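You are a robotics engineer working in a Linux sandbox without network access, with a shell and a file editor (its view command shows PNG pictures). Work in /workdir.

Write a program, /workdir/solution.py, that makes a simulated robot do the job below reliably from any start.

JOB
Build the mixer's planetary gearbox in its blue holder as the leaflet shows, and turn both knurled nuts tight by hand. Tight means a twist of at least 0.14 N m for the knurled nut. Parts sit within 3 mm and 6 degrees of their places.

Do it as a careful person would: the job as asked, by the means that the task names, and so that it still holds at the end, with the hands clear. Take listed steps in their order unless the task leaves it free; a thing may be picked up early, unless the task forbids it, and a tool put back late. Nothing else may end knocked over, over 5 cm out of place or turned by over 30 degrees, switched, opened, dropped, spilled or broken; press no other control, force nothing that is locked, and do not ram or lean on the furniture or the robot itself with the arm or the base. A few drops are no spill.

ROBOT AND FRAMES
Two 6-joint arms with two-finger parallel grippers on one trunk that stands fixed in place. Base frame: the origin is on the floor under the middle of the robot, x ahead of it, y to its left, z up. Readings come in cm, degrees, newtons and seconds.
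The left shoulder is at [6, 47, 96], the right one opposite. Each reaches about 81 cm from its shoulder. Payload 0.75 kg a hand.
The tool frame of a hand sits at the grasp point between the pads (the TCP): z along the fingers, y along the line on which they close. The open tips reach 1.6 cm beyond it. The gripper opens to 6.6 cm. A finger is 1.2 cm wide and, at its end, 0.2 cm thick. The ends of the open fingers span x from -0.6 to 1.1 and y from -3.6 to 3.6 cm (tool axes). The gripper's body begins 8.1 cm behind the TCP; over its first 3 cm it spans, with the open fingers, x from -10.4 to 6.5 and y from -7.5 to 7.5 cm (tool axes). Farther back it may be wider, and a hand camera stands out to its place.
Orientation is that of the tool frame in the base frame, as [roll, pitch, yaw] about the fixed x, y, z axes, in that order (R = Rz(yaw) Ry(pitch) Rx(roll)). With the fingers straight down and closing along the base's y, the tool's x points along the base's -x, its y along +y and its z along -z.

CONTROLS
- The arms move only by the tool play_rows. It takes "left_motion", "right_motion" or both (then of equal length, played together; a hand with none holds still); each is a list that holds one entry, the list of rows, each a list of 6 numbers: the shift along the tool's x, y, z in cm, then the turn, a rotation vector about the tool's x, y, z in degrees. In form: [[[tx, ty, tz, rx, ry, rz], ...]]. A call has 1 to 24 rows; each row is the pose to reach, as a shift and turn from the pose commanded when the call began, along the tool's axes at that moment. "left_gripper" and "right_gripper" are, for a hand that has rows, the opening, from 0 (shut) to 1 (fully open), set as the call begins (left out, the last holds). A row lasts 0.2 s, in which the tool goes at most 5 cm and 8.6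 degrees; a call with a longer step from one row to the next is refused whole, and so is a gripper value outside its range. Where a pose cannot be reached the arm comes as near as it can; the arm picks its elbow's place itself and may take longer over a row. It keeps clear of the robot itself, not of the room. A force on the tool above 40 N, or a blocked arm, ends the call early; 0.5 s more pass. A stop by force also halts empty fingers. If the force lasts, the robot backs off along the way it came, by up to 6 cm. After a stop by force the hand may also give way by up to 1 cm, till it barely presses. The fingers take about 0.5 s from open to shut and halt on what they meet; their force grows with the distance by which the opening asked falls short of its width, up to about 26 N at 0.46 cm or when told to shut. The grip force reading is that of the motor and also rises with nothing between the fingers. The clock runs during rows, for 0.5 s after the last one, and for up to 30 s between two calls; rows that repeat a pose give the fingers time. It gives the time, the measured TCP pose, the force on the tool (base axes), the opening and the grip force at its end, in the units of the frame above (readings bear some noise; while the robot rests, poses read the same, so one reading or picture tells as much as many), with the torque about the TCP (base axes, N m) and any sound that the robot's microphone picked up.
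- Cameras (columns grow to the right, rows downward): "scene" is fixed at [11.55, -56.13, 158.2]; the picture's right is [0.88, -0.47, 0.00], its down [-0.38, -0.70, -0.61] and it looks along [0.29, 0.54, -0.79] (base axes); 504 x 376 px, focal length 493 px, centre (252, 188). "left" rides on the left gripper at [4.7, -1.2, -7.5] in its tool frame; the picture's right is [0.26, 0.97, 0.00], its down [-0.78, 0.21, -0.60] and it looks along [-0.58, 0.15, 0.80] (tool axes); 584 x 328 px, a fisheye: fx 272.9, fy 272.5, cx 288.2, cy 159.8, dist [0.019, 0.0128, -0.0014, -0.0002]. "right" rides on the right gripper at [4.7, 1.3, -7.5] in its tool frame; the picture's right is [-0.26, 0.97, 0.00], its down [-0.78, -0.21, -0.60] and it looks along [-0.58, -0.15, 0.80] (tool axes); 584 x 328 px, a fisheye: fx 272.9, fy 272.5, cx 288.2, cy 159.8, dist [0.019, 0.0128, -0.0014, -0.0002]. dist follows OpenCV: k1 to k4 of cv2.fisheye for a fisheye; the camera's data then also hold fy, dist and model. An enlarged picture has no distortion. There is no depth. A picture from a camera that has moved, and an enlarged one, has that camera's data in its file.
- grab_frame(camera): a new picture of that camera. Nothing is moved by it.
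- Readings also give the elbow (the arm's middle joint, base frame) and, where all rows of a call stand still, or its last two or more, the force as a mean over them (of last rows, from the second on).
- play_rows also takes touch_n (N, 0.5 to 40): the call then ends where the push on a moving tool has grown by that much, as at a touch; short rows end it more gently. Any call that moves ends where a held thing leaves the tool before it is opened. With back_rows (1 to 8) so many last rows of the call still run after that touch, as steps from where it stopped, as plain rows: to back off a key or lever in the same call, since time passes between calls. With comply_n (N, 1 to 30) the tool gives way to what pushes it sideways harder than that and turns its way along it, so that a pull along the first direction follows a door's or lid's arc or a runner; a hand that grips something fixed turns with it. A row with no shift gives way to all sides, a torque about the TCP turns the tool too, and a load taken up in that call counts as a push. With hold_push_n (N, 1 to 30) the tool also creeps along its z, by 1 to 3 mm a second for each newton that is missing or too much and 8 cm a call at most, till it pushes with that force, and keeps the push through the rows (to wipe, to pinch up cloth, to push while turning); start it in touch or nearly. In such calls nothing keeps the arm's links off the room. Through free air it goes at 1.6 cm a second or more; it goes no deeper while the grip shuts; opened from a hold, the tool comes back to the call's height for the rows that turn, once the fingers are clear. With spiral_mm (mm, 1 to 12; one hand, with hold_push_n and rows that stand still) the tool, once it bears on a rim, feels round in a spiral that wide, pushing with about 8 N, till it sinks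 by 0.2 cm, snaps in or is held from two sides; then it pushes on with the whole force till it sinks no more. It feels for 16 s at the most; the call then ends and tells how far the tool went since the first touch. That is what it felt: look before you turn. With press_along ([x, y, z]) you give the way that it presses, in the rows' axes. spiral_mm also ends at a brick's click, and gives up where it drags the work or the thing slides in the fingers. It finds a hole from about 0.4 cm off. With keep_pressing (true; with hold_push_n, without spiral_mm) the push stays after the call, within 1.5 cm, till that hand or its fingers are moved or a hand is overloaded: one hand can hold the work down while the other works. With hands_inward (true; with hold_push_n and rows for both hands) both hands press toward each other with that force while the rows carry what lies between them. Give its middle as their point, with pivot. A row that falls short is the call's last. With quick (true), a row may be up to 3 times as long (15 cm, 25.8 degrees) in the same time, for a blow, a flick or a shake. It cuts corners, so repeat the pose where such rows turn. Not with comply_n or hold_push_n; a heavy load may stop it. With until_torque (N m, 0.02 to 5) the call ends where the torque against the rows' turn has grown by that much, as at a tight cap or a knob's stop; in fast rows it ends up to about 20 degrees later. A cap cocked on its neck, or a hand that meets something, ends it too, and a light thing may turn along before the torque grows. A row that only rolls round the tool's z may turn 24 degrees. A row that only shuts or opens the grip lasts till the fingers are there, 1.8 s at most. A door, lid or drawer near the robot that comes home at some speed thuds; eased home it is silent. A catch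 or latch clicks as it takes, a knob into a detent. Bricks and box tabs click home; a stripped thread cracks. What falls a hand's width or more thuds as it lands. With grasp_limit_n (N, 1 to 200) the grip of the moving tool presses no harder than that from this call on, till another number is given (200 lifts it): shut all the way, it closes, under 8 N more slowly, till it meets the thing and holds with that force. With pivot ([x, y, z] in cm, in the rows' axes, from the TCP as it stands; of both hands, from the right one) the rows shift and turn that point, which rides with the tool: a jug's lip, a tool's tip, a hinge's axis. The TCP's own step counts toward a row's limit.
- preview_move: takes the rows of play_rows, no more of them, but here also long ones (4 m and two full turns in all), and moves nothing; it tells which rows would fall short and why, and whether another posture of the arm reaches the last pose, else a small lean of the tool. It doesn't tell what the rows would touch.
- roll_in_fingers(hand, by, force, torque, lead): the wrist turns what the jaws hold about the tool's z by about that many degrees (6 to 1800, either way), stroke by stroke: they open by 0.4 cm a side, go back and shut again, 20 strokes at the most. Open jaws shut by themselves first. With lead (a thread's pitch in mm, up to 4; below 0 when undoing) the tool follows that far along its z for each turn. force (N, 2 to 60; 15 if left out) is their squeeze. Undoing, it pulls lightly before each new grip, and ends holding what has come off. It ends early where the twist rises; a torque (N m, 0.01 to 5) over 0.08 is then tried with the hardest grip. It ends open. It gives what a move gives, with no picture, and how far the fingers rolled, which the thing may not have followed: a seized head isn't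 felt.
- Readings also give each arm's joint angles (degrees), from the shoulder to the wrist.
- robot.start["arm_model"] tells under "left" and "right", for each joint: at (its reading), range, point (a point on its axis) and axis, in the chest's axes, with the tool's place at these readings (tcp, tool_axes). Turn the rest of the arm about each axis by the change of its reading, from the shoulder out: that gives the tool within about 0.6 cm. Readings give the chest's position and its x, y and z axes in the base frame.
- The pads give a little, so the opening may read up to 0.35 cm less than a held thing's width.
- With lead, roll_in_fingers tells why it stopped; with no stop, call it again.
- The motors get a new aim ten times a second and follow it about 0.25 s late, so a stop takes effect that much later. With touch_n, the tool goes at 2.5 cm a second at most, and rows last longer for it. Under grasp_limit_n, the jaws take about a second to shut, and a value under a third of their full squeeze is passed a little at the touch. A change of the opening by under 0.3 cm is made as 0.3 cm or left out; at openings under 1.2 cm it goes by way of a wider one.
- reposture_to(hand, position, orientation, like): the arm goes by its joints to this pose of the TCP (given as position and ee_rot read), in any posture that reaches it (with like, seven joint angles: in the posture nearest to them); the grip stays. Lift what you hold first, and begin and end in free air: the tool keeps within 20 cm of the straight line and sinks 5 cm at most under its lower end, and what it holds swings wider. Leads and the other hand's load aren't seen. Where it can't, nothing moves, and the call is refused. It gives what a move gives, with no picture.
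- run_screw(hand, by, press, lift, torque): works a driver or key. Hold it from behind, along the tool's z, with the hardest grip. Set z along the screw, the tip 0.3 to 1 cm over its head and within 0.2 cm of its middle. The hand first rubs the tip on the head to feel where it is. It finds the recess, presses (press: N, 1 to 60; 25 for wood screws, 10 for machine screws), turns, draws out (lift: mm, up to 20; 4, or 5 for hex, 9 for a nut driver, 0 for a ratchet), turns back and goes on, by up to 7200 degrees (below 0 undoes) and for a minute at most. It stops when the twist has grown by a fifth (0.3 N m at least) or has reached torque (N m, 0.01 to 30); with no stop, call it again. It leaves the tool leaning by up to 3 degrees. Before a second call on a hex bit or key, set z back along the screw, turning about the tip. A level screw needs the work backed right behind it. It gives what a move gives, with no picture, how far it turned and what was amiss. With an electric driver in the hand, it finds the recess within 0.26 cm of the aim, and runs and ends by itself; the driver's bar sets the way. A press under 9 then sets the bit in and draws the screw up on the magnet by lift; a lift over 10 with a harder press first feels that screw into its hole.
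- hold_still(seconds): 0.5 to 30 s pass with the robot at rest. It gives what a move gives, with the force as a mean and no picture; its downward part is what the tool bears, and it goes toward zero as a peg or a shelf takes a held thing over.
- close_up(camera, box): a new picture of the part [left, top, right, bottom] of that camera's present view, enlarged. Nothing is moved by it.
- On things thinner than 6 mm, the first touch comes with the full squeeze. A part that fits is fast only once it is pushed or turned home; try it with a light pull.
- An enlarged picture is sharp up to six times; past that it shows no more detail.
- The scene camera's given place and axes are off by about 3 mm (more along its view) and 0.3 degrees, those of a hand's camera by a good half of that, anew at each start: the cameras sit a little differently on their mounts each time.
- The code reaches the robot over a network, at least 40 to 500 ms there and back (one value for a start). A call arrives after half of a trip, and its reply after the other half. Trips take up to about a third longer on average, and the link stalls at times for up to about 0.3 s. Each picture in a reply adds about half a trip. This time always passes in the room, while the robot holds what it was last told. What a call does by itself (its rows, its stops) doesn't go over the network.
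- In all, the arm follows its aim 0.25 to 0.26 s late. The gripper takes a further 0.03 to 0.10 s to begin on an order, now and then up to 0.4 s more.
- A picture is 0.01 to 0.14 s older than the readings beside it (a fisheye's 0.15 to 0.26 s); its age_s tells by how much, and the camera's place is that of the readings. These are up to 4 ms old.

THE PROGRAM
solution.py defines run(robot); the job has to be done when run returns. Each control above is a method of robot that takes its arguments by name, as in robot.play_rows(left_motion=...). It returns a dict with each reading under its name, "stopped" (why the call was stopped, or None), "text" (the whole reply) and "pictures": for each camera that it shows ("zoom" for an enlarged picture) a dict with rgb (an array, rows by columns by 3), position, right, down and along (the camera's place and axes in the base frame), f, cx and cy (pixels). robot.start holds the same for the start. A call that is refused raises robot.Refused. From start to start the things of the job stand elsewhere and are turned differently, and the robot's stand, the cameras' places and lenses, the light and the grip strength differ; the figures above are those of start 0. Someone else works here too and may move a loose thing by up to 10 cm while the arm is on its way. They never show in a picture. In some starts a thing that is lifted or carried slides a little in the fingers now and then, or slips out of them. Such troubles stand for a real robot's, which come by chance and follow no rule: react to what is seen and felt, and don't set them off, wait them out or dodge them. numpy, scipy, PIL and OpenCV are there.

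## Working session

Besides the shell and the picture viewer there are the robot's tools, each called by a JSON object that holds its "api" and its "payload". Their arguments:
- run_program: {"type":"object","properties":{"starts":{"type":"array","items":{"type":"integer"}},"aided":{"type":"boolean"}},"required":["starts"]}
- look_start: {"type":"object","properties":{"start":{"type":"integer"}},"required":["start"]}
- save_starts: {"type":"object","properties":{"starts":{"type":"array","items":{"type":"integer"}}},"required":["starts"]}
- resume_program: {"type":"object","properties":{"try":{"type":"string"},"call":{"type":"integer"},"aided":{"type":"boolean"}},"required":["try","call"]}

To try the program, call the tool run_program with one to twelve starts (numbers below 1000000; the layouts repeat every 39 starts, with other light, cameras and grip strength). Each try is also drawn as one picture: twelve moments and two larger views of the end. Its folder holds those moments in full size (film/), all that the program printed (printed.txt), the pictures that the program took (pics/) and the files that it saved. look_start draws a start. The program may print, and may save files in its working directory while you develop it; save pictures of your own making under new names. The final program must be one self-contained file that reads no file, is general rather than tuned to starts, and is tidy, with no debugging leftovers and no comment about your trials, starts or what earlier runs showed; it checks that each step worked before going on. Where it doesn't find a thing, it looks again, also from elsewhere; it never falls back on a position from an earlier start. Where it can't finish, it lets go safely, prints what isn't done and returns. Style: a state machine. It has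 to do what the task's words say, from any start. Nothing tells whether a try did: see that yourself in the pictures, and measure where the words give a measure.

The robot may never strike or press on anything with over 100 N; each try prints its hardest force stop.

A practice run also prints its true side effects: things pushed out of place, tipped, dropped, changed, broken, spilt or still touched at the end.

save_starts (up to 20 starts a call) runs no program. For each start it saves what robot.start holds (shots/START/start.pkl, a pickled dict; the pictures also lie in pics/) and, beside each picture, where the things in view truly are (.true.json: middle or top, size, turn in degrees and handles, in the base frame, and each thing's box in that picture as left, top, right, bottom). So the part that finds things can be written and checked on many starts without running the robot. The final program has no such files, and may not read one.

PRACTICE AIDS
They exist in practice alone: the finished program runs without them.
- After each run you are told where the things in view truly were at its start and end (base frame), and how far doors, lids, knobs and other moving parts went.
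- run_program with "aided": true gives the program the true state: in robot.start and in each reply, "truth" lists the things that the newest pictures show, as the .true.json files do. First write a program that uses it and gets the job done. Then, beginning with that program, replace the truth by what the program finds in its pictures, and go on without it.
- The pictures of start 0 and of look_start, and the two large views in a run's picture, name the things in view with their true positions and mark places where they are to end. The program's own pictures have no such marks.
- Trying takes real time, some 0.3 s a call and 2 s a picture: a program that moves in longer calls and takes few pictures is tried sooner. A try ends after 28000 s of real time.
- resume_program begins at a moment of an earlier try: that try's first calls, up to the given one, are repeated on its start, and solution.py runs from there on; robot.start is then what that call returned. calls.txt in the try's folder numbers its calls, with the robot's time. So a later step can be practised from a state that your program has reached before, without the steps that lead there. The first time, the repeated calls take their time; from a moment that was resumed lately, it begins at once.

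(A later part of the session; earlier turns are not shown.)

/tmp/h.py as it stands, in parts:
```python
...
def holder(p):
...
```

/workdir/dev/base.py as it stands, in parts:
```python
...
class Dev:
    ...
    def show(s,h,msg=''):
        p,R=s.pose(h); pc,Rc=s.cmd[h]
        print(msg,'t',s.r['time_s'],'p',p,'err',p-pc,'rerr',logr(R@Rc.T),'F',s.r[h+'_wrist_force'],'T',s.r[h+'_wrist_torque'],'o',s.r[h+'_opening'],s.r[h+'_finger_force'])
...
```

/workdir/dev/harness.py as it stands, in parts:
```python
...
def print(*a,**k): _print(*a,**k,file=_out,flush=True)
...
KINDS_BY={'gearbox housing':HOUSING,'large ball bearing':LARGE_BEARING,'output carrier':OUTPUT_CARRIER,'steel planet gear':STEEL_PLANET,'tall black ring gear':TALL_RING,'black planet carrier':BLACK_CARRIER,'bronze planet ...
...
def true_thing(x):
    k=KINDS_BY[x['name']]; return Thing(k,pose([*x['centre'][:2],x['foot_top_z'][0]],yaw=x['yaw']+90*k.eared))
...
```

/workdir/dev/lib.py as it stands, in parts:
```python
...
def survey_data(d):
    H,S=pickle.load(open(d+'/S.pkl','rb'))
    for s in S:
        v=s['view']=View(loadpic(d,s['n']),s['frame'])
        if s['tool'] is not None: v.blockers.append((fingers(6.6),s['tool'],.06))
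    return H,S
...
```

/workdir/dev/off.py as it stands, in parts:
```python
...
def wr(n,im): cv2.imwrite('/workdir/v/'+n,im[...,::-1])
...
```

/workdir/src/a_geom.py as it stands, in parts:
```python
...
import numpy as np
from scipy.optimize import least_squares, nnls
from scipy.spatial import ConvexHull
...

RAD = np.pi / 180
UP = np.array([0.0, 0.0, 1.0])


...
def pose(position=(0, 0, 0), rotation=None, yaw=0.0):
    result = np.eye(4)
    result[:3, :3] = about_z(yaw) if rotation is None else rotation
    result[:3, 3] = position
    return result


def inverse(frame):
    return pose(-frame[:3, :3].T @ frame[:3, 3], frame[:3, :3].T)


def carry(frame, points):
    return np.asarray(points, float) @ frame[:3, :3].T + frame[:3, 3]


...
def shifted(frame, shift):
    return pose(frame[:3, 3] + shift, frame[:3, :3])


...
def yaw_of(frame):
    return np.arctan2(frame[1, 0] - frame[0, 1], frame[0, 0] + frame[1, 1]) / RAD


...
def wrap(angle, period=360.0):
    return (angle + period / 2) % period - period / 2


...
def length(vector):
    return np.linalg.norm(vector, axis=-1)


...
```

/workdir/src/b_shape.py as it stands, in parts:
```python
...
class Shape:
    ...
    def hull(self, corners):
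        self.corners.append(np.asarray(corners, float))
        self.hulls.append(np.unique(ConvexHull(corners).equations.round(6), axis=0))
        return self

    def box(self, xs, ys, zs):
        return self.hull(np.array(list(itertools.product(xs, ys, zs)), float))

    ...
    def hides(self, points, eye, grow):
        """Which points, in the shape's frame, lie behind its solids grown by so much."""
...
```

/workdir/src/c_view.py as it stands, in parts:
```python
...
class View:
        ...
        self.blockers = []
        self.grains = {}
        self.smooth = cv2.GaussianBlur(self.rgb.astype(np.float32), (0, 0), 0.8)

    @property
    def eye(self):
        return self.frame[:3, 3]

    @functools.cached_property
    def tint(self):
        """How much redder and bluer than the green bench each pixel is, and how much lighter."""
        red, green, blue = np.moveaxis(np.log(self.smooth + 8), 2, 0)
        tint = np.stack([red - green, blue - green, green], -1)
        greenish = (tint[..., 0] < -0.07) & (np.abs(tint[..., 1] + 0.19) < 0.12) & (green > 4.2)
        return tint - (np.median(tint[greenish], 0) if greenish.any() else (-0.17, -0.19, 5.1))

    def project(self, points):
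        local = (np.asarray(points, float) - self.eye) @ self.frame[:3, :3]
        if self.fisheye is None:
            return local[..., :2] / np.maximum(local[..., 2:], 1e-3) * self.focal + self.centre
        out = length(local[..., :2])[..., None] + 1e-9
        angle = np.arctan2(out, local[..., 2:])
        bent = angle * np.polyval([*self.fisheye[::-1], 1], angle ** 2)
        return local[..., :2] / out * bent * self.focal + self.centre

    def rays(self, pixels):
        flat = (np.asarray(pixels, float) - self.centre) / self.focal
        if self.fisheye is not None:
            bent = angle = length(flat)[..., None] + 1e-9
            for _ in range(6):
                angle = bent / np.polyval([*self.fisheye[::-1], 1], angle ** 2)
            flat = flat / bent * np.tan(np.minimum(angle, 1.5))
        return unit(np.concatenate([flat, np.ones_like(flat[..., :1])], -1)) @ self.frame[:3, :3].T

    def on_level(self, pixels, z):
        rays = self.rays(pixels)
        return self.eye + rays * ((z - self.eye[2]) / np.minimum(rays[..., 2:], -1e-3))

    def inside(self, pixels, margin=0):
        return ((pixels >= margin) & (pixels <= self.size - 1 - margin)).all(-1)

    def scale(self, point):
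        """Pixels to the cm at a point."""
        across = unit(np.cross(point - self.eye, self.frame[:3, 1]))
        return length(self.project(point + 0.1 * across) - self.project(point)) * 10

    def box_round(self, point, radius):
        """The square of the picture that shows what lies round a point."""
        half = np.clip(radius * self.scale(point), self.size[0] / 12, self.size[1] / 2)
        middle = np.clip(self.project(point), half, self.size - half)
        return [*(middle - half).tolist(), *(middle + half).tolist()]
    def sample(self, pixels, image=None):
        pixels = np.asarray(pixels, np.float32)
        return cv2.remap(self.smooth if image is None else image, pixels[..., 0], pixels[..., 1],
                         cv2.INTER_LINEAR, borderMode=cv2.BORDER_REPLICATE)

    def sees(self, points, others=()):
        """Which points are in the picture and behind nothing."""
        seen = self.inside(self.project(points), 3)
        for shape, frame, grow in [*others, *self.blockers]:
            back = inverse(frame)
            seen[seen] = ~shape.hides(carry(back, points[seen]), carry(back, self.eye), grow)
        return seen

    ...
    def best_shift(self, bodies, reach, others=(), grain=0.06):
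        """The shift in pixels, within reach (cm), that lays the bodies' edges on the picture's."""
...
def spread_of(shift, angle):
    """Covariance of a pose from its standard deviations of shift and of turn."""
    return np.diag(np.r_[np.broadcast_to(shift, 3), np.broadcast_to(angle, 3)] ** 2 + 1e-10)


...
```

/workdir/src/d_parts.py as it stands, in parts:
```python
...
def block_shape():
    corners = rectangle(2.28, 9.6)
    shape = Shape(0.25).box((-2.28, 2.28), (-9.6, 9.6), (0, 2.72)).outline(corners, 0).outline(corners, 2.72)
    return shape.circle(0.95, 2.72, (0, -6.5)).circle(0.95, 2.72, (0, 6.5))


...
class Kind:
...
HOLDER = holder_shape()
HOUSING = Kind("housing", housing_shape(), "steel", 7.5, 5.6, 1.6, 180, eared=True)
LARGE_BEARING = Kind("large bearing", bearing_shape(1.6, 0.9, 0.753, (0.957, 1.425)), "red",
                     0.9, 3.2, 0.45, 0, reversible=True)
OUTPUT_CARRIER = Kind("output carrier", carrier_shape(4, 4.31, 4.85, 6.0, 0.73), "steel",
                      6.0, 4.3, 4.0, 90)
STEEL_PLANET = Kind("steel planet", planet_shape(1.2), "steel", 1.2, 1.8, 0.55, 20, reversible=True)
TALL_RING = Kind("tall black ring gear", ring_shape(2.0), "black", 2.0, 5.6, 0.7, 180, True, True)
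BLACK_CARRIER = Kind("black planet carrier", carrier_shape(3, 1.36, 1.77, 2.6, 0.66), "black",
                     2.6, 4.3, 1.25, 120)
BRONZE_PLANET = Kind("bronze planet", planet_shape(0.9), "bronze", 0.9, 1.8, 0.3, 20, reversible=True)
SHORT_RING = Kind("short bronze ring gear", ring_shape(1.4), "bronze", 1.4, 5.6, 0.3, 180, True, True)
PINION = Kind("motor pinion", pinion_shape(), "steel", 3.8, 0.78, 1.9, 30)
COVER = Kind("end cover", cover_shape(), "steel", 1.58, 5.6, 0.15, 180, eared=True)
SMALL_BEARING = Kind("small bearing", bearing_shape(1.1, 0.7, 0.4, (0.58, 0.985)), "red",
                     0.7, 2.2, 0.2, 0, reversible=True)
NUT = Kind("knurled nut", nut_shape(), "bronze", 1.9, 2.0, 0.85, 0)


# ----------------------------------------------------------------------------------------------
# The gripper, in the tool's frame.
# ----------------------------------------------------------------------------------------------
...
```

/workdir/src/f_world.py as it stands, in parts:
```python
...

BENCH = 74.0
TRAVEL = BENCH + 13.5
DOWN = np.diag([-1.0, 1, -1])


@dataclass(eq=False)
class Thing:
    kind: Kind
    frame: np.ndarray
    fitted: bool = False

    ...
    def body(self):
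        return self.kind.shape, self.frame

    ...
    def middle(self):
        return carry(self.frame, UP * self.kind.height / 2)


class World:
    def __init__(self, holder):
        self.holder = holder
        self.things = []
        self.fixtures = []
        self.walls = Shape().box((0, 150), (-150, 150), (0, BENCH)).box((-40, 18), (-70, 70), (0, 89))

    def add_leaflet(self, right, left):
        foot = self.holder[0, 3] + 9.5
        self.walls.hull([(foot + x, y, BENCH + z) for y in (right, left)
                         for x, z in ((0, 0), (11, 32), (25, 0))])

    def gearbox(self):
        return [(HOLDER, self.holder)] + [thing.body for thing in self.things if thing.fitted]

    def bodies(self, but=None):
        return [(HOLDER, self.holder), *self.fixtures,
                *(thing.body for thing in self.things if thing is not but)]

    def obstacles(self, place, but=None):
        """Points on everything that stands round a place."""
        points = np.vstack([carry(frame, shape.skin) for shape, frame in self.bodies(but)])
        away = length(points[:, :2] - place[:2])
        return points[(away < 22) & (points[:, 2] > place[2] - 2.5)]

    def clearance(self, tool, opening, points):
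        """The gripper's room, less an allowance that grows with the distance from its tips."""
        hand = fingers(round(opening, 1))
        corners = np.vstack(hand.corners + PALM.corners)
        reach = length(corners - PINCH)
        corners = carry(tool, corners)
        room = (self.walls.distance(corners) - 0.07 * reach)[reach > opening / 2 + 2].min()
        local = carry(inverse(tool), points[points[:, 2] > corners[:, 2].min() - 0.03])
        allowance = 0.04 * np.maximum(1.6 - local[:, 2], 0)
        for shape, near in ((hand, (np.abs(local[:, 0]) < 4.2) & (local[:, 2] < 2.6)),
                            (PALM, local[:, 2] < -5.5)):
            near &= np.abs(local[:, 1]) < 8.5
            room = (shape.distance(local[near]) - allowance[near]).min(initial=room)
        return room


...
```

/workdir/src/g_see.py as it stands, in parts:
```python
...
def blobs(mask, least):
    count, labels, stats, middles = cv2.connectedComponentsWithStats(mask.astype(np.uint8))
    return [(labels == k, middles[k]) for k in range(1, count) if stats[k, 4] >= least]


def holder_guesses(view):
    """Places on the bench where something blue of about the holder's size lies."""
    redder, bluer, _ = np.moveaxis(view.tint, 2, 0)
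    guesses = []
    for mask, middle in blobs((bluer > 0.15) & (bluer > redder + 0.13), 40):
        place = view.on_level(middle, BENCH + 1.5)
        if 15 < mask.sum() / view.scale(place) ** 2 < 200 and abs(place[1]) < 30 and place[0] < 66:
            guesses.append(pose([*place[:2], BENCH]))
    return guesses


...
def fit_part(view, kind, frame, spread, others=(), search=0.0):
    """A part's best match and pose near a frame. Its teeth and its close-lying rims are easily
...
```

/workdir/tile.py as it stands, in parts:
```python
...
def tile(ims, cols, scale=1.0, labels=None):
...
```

```bash
cd /workdir; python3 - <<'P'
def sub(f,a,b):
    s=open(f).read(); assert s.count(a)==1,(f,a,s.count(a)); open(f,'w').write(s.replace(a,b))
sub('src/d_parts.py','''1.9, 2.0, 0.85, 0)
''','''1.9, 2.0, 0.85, 0)
BLOCK = Kind("wooden block", block_shape(), "bronze", 2.72, 19.2, 0, 180)
PARTS = [HOUSING, LARGE_BEARING, OUTPUT_CARRIER, STEEL_PLANET, TALL_RING, BLACK_CARRIER,
         BRONZE_PLANET, SHORT_RING, PINION, COVER, SMALL_BEARING, NUT]
''')
sub('src/c_view.py','''    def project(self''','''    @functools.cached_property
    def colours(self):
        redder, bluer, lighter = np.moveaxis(self.tint, 2, 0)
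        blurred = cv2.GaussianBlur(lighter, (0, 0), 1)
        plain = np.hypot(*np.gradient(blurred)) < 0.04
        return {"green": (np.hypot(redder, bluer) < 0.1) & plain,
                "blue": (bluer > 0.15) & (bluer > redder + 0.1),
                "red": (redder > 0.42) & (bluer > -0.08),
                "bronze": (redder > 0.2) & (bluer < -0.12),
                "black": lighter < -0.7}

    def colour_at(self, pixels):
        for colour, share in (("red", 0.08), ("bronze", 0.18), ("blue", 0.5), ("black", 0.55)):
            if self.colours[colour][pixels[:, 1], pixels[:, 0]].mean() > share:
                return colour
        return "steel"

    @functools.cached_property
    def grid(self):
        """Pixels spread over the picture, and the places on the bench's level that they show."""
        step = 1 if self.fisheye is not None else 2
        pixels = np.stack(np.meshgrid(*(np.arange(0, size, step) for size in self.size)), -1)
        return pixels, self.on_level(pixels, BENCH)

    def covered_by(self, shape, frame, grow=0.0):
        """Which pixels of the grid show this body."""
        pixels, places = self.grid
        outline = self.project(carry(frame, shape.skin))
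        margin = 2 + 1.5 * grow * self.scale(frame[:3, 3])
        near = ((pixels > outline.min(0) - margin) & (pixels < outline.max(0) + margin)).all(-1)
        back = inverse(frame)
        near[near] = shape.hides(carry(back, places[near]), carry(back, self.eye), grow)
        return near

    def project(self''')
sub('src/f_world.py','BENCH = 74.0\n','')
sub('src/a_geom.py','RAD = np.pi / 180\n','RAD = np.pi / 180\nBENCH = 74.0\n')
s=open('src/f_world.py').read()
a=s.index('class World'); b=s.index('    def gearbox')
s=s[:a]+'''class World:
    def __init__(self, holder):
        self.holder = holder
        self.things = []
        ahead, across = (np.arange(*ends, CELL) for ends in WORK_AREA)
        self.cells = np.stack(np.broadcast_arrays(ahead[:, None], across, 0), -1) + holder[:3, 3]
        self.green = np.zeros(self.cells.shape[:2], bool)
        self.bench = self.green.copy()
        self.raise_walls()

    def note_bench(self, view):
        """Take in where a view shows the bare bench."""
        green = view.sample(view.project(self.cells), view.colours["green"].astype(np.float32)) > 0.9
        green[green] = view.sees(self.cells[green])
        self.green |= ndimage.binary_opening(green)
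        if self.green.any():
            rim = cv2.convexHull(np.argwhere(self.green)[:, ::-1].astype(np.int32))
            self.bench = cv2.fillConvexPoly(self.green.astype(np.uint8), rim, 1) > 0
        self.raise_walls()

    def raise_walls(self):
        """Leaflets stand in a row behind the holder, except where the bench was seen to go on."""
        xs, ys = self.cells[:, 0, 0], self.cells[0, :, 1]
        ends = np.where(self.green, xs[:, None], 0).max(0)[np.abs(ys - self.holder[1, 3]) < 14]
        foot = self.holder[0, 3] + np.clip(np.percentile(ends, 70) - self.holder[0, 3], 8.5, 11)
        gaps = self.green[(xs > foot + 2.5) & (xs < foot + 11)].sum(0) > 1
        edges = np.r_[-150, ys, 150]
        self.leaflets, self.front = Shape(), Shape().hull(leaflet_corners(foot, -150, 150))
        for run, in ndimage.find_objects(ndimage.label(~np.r_[False, gaps, False])[0]):
            right, left = edges[run][[0, -1]]
            if left - right > 9:
                self.leaflets.hull(leaflet_corners(foot, right, left))
        self.walls = Shape().box((0, 150), (-150, 150), (0, BENCH)).box((-40, 18), (-70, 70), (0, 89))
        for side in ((-150, ys[0]), (ys[-1], 150)):
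            self.walls.box((xs[0], 150), side, (0, BENCH + 7))
        self.walls.hulls += self.leaflets.hulls

    def on_bench(self, places):
        cells = np.round((places[..., :2] - self.cells[0, 0, :2]) / CELL).astype(int) + 1
        rows, columns = np.moveaxis(np.clip(cells, 0, np.array(self.bench.shape) + 1), -1, 0)
        return np.pad(self.bench, 1)[rows, columns]

'''+s[b:]
s=s.replace('''        return [(HOLDER, self.holder), *self.fixtures,
                *(thing.body for thing in self.things if thing is not but)]''','''        return [(HOLDER, self.holder)] + [thing.body for thing in self.things if thing is not but]''')
s=s.replace('''DOWN = np.diag([-1.0, 1, -1])
''','''DOWN = np.diag([-1.0, 1, -1])
WORK_AREA = ((-24, 24), (-43, 40))  # ahead of and to the left of the holder
CELL = 0.4


def leaflet_corners(foot, right, left):
    return [(foot + x, y, BENCH + z) for y in (right, left) for x, z in ((0, 0), (15, 27), (25, 0))]
''')
s=s.replace('''    def obstacles(self''','''    def support(self, kind, place):
        """What a part that stands over this place rests on, if not the bench, and at what height."""
        for thing in self.things:
            x, y, _ = carry(inverse(thing.frame), place)
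            if thing.kind is BLOCK and abs(x) < 2.3 and abs(y) < 9.6:
                in_hole = kind is BLACK_CARRIER and math.hypot(x, wrap(y, 6.5)) < 1
                return thing, BENCH + (2.0 if in_hole else BLOCK.height)
            if (thing.kind.reversible and not thing.fitted and kind.height > 2.5 and kind is not BLOCK
                    and math.hypot(x, y) < thing.kind.width / 2 + 0.1):
                return thing, thing.frame[2, 3] + thing.kind.height
        x, y, _ = carry(inverse(self.holder), place)
        return None, BENCH + 0.6 * (abs(x) < 4.3 and abs(y) < 5.6)

    def obstacles(self''')
open('src/f_world.py','w').write(s)
sub('src/a_geom.py','from scipy.optimize','from scipy import ndimage\nfrom scipy.optimize')
sub('src/g_see.py','''    redder, bluer, _ = np.moveaxis(view.tint, 2, 0)
    guesses = []
    for mask, middle in blobs((bluer > 0.15) & (bluer > redder + 0.13), 40):''','''    guesses = []
    for mask, middle in blobs(view.colours["blue"], 40):''')
P
cat > src/g_sort.py <<'P'
# ----------------------------------------------------------------------------------------------
# Telling what lies on the bench.
# ----------------------------------------------------------------------------------------------


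def unexplained(world, view, known, grow):
    """Patches of the view's grid, largest first, that show neither the bench nor a known thing."""
    pixels, places = view.grid
    shows = {name: mask[pixels[..., 1], pixels[..., 0]] for name, mask in view.colours.items()}
    mask = ~shows["green"] & ~shows["blue"] & world.on_bench(places)
    mask[mask] = view.sees(places[mask], [(world.leaflets, np.eye(4), 0.3),
                                          *((shape, frame, 0.2) for shape, frame, _ in view.blockers)])
    for thing in known:
        mask &= ~(view.covered_by(*thing.body, grow) & (shows["bronze"] | (thing.kind is not BLOCK)))
    area = (view.scale(view.on_level(view.size / 2, BENCH)) / pixels[0, 1, 0]) ** 2
    width = 2 * int(0.1 * area ** 0.5 + 0.5) + 1
    mask = cv2.morphologyEx(mask.astype(np.uint8), cv2.MORPH_OPEN, np.ones((width, width)))
    return sorted((patch for patch, _ in blobs(mask, 0.3 * area)), key=np.sum, reverse=True)


def moved_by(view, frame, kind, shift):
    """The frame slid along the bench till it appears shifted by so many pixels."""
    middle = carry(frame, UP * kind.height / 2)
    return shifted(frame, view.on_level(view.project(middle) + shift, middle[2]) - middle)


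def rested(world, view, kind, frame):
    """The upright pose that looks the same in the view and rests on what lies under it."""
    middle = carry(frame, UP * kind.height / 2)
    for level in BENCH + np.array([2.72, 2.0, 1.2, 0.9, 0.7, 0.6, 0]):
        place = view.on_level(view.project(middle), level + kind.height / 2)
        if world.support(kind, place)[1] > level - 0.05:
            break
    return pose([*place[:2], level], yaw=yaw_of(frame))


def search_for(world, view, kind, place, reach, others):
    """Where near a place the kind's edges lie best on the view's, and how well."""
    def best_of(frames, reach):
        tries = [(*view.best_shift([(kind.shape, frame)], reach, others), frame) for frame in frames]
        shift, score, frame = max(tries, key=lambda entry: entry[1])
        return score, rested(world, view, kind, moved_by(view, frame, kind, shift))

    turns = np.arange(3) * kind.period / 3 if kind.period else [0]
    score, frame = best_of([pose([*place[:2], BENCH], yaw=angle) for angle in turns], reach)
    if kind.period > 30:
        turns = np.arange(0, kind.period, 5 if kind.eared else 10)
        score, frame = best_of([frame @ pose(yaw=angle) for angle in turns], 0.25)
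    return score, frame


def standing_spread(kind, shift, rise):
    return spread_of([shift, shift, rise], [0.4, 0.4, 4 if kind.period else 0.01])


def weigh(view, kind, frame, others):
    """Fit a part near a frame. Returns the length of edge that speaks for it, its match and pose."""
    match, frame = fit_part(view, kind, frame, standing_spread(kind, 0.3, 0.3), others)
    shown = view.grid[0][view.covered_by(kind.shape, frame)]
    whole = view.sees(carry(frame, kind.shape.skin)).mean() > 0.75
    if not whole or match < 0.5 or view.colour_at(shown) != kind.colour:
        return 0.0, match, frame
    edges = len(view.edges([(kind.shape, frame)], others)[0]) * kind.shape.spacing
    return (match - 0.45) * math.sqrt(edges), match, frame


def identify(world, view, patch, others):
    """The part that best explains a patch of the view, or None."""
    pixels = view.grid[0][patch]
    span = 2 * cv2.minEnclosingCircle(view.grid[1][patch][:, :2].astype(np.float32))[1]
    tries = []
    for kind in PARTS:
        shown = view.colours[kind.colour][pixels[:, 1], pixels[:, 0]] if kind.colour != "steel" else [1]
        if span > 0.7 * kind.width and np.mean(shown) > 0.03:
            place = view.on_level(pixels.mean(0), BENCH + min(kind.grip + 0.5, kind.height))
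            score, frame = search_for(world, view, kind, place, min(4, abs(span - kind.width) / 2 + 1), others)
            if score > 0.2:
                tries.append((*weigh(view, kind, frame, others), kind, score))
    evidence, _, frame, kind, _ = max(tries, key=lambda entry: entry[0], default=(0, 0, 0, 0, 0))
    note("  ident", "%.1f" % span, *("%s:%.2f/%.2f/%.2f" % (t[3].name, t[4], t[1], t[0]) for t in sorted(tries, key=lambda t: -t[0])[:3]))
    return Thing(kind, frame) if evidence else None


def take_stock(world, view):
    """Bring the world's loose things up to date with an enlarged view. Returns those seen in it."""
    known = [thing for thing in world.things if thing.fitted or thing.kind is BLOCK]
    seen, failed = [], np.zeros(view.grid[1].shape[:2], bool)
    for _ in range(10):
        patches = [patch for patch in unexplained(world, view, known + seen, 0.12) if not failed[patch].all()]
        if not patches:
            break
        others = [(*body, 0.05) for body in [*world.gearbox(), *(t.body for t in seen if t.kind.height > 1.5)]]
        thing = identify(world, view, patches[0], others)
        if thing is None or any(length(thing.middle - other.middle) < 1 for other in seen):
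            failed |= patches[0]
        else:
            seen.append(thing)
            world.enter(Thing(thing.kind, rested(world, view, thing.kind, thing.frame)))
    for thing in seen:
        world.enter(Thing(thing.kind, rested(world, view, thing.kind, thing.frame)))
    return seen
P
python3 - <<'P'
f='/workdir/src/f_world.py'; s=open(f).read()
s=s.replace('''    def support(self''','''    def enter(self, thing):
        """Note a loose thing, in the place of whatever was believed to lie there."""
        self.things = [other for other in self.things if other.fitted or not thing.clashes(other)] + [thing]

    def support(self''')
s=s.replace('''        return carry(self.frame, UP * self.kind.height / 2)
''','''        return carry(self.frame, UP * self.kind.height / 2)

    def clashes(self, other):
        """Whether the two cannot both be there."""
        apart = length((self.middle - other.middle)[:2])
        if self.kind is other.kind:
            return apart < max(1.7, 0.7 * self.kind.width)
        return apart < 1.2 and abs(self.kind.height - other.kind.height) < 2 and BLOCK not in (self.kind, other.kind)
''')
open(f,'w').write(s)
P
cat > /tmp/sv.py <<'P'
exec(open('/workdir/dev/lib.py').read())
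import time
LOG=[]
def note(*a): LOG.append(' '.join(map(str,a)))
for d in sys.argv[1:]:
    H,S=survey_data(d); w=World(H); t0=time.time()
    allt=list({(x['name'],tuple(x['centre'])):x for s in S for x in s['truth'] if x['name'] in KINDS_BY}.values())
    x=[x for x in allt if x['name']=='black planet carrier'][0]; w.things.append(Thing(BLOCK,pose([*x['centre'][:2],74],yaw=x['yaw']+90)))
    ims=[]
    for s in S:
        v=s['view']
        if s['tag']=='wide':
            w.note_bench(v); im=v.rgb.copy()
            for p in unexplained(w,v,[w.things[0]],.5): im[p]=(255,0,255)
            ims.append(im)
        if s['tag']=='zoom':
            LOG.clear(); seen=take_stock(w,v); bad=False
            for t in seen:
                if not any(KINDS_BY[x['name']] is t.kind and length(np.array(x['centre'])-t.middle)<1.6 for x in allt):
                    if t.kind is not NUT: bad=True; print('FALSE',s['n'],t.kind.name,t.middle.round(1))
            for x in allt:
                t=true_thing(x)
                if v.sees(carry(t.frame,t.kind.shape.skin)).mean()>.99 and v.inside(v.project(t.middle),80) and not any(o.kind is t.kind and length(o.middle-t.middle)<1.6 for o in seen): bad=True; print('MISSED',s['n'],x['name'])
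            if bad: print('\n'.join(LOG))
    wr('w%s.png'%d.split('start')[1],tile(ims,3))
    print(d,'%.0fs'%(time.time()-t0),len(w.things)-1,'nuts',[t.middle.round(1) for t in w.things if t.kind is NUT],[(t.kind.name,round(t.frame[2,3]-74,1)) for t in w.things if t.frame[2,3]>74.01],[(c[:,1].min().round()-H[1,3].round(),c[:,1].max().round()-H[1,3].round(),(c[:,0].min()-H[0,3]).round(1)) for c in w.leaflets.corners])
P
OMP_NUM_THREADS=1 python3 /tmp/sv.py runs/025_start{0,3} > /tmp/o1 2>&1 & OMP_NUM_THREADS=1 python3 /tmp/sv.py runs/025_start{8,14} 2>&1 | sed 's/np.float64//g' | cut -c1-260; wait; cat /tmp/o1 | sed 's/np.float64//g' | cut -c1-260
```

```text
/workdir/src/c_view.py:50: RuntimeWarning: Mean of empty slice.
  if self.colours[colour][pixels[:, 1], pixels[:, 0]].mean() > share:
numpy/_core/_methods.py:144: RuntimeWarning: invalid value encountered in scalar divide
  ret = ret.dtype.type(ret / rcount)
runs/025_start8 21s 17 nuts [array([ 46.6, -25. ,  75. ])] [('black planet carrier', (2.0)), ('motor pinion', (0.6))] [((-151.0), (-39.0), (9.2)), ((-18.0), (24.0), (9.2)), ((35.0), (149.0), (9.2))]
MISSED 55 small ball bearing
  ident 3.8 motor pinion:0.61/0.78/1.25 large bearing:0.32/0.15/0.00 steel planet:0.40/0.36/0.00
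  ident 2.5 steel planet:0.64/0.89/1.36 motor pinion:0.34/0.31/0.00
  ident 2.7 steel planet:0.34/0.46/0.00 bronze planet:0.33/0.37/0.00 motor pinion:0.23/0.29/0.00
  ident 2.3 motor pinion:0.60/0.76/0.97 large bearing:0.39/0.18/0.00 steel planet:0.41/0.36/0.00
  ident 2.5 steel planet:0.69/0.84/1.05 motor pinion:0.35/0.31/0.00
runs/025_start14 28s 16 nuts [array([ 41.8, -10.1,  75. ])] [('motor pinion', (0.7)), ('black planet carrier', (2.0))] [((-161.0), (-39.0), (9.6)), ((-21.0), (21.0), (9.6)), ((35.0), (139.0), (9.6))]
/workdir/src/c_view.py:50: RuntimeWarning: Mean of empty slice.
  if self.colours[colour][pixels[:, 1], pixels[:, 0]].mean() > share:
numpy/_core/_methods.py:144: RuntimeWarning: invalid value encountered in scalar divide
  ret = ret.dtype.type(ret / rcount)
runs/025_start0 20s 17 nuts [array([ 47.9, -26.5,  75. ]), array([ 51. , -14.4,  75. ])] [('black planet carrier', (2.0))] [((-146.0), (-40.0), (10.0)), ((-21.0), (21.0), (10.0)), ((35.0), (154.0), (10.0))]
MISSED 51 bronze planet gear
  ident 2.4 motor pinion:0.53/0.62/0.64 steel planet:0.37/0.36/0.00 bronze planet:0.37/0.32/0.00
  ident 2.1 steel planet:0.59/0.74/0.91 motor pinion:0.30/0.29/0.00
  ident 2.3 motor pinion:0.50/0.63/0.56 bronze planet:0.52/0.53/0.18 steel planet:0.52/0.53/0.00
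  ident 4.0 housing:0.20/0.15/0.00 output carrier:0.28/0.15/0.00 steel planet:0.23/0.15/0.00
  ident 1.4 steel planet:0.28/0.30/0.00 motor pinion:0.26/0.43/0.00
MISSED 72 bronze planet gear
  ident 2.5 motor pinion:0.63/0.77/1.23 steel planet:0.36/0.30/0.00 bronze planet:0.38/0.35/0.00
  ident 2.2 steel planet:0.60/0.88/1.34 motor pinion:0.35/0.30/0.00
  ident 2.3 large bearing:0.52/0.27/0.00 steel planet:0.42/0.44/0.00 small bearing:0.72/0.83/0.00
  ident 2.4 motor pinion:0.56/0.75/0.92 steel planet:0.47/0.71/0.00 bronze planet:0.49/0.50/0.00
  ident 3.0
MISSED 73 bronze planet gear
  ident 2.4 small bearing:0.92/0.86/2.37 large bearing:0.51/0.21/0.00 steel planet:0.52/0.40/0.00
  ident 2.5 motor pinion:0.60/0.78/1.28 steel planet:0.40/0.33/0.00 bronze planet:0.38/0.36/0.00
  ident 6.8 output carrier:0.26/0.17/0.00 steel planet:0.27/0.26/0.00 end cover:0.21/0.10/0.00
  ident 2.3 steel planet:0.59/0.89/1.37 motor pinion:0.34/0.32/0.00
  ident 2.4 motor pinion:0.56/0.77/1.23 steel planet:0.45/0.38/0.00 bronze planet:0.44/0.39/0.00
  ident 2.5 steel planet:0.49/0.85/0.00 motor pinion:0.29/0.35/0.00
MISSED 74 bronze planet gear
  ident 2.5 motor pinion:0.58/0.77/1.23 steel planet:0.37/0.29/0.00 bronze planet:0.41/0.31/0.00
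  ident 2.4 steel planet:0.62/0.88/1.35 motor pinion:0.35/0.32/0.00
  ident 2.4 motor pinion:0.59/0.60/0.47 steel planet:0.52/0.72/0.00 bronze planet:0.46/0.49/0.00
  ident 1.4 steel planet:0.36/0.35/0.00
  ident 1.4 steel planet:0.21/0.07/0.00
runs/025_start3 25s 16 nuts [] [('black planet carrier', (2.0)), ('motor pinion', (0.9))] [((-161.0), (-39.0), (9.2)), ((-21.0), (21.0), (9.2)), ((35.0), (139.0), (9.2))]
```

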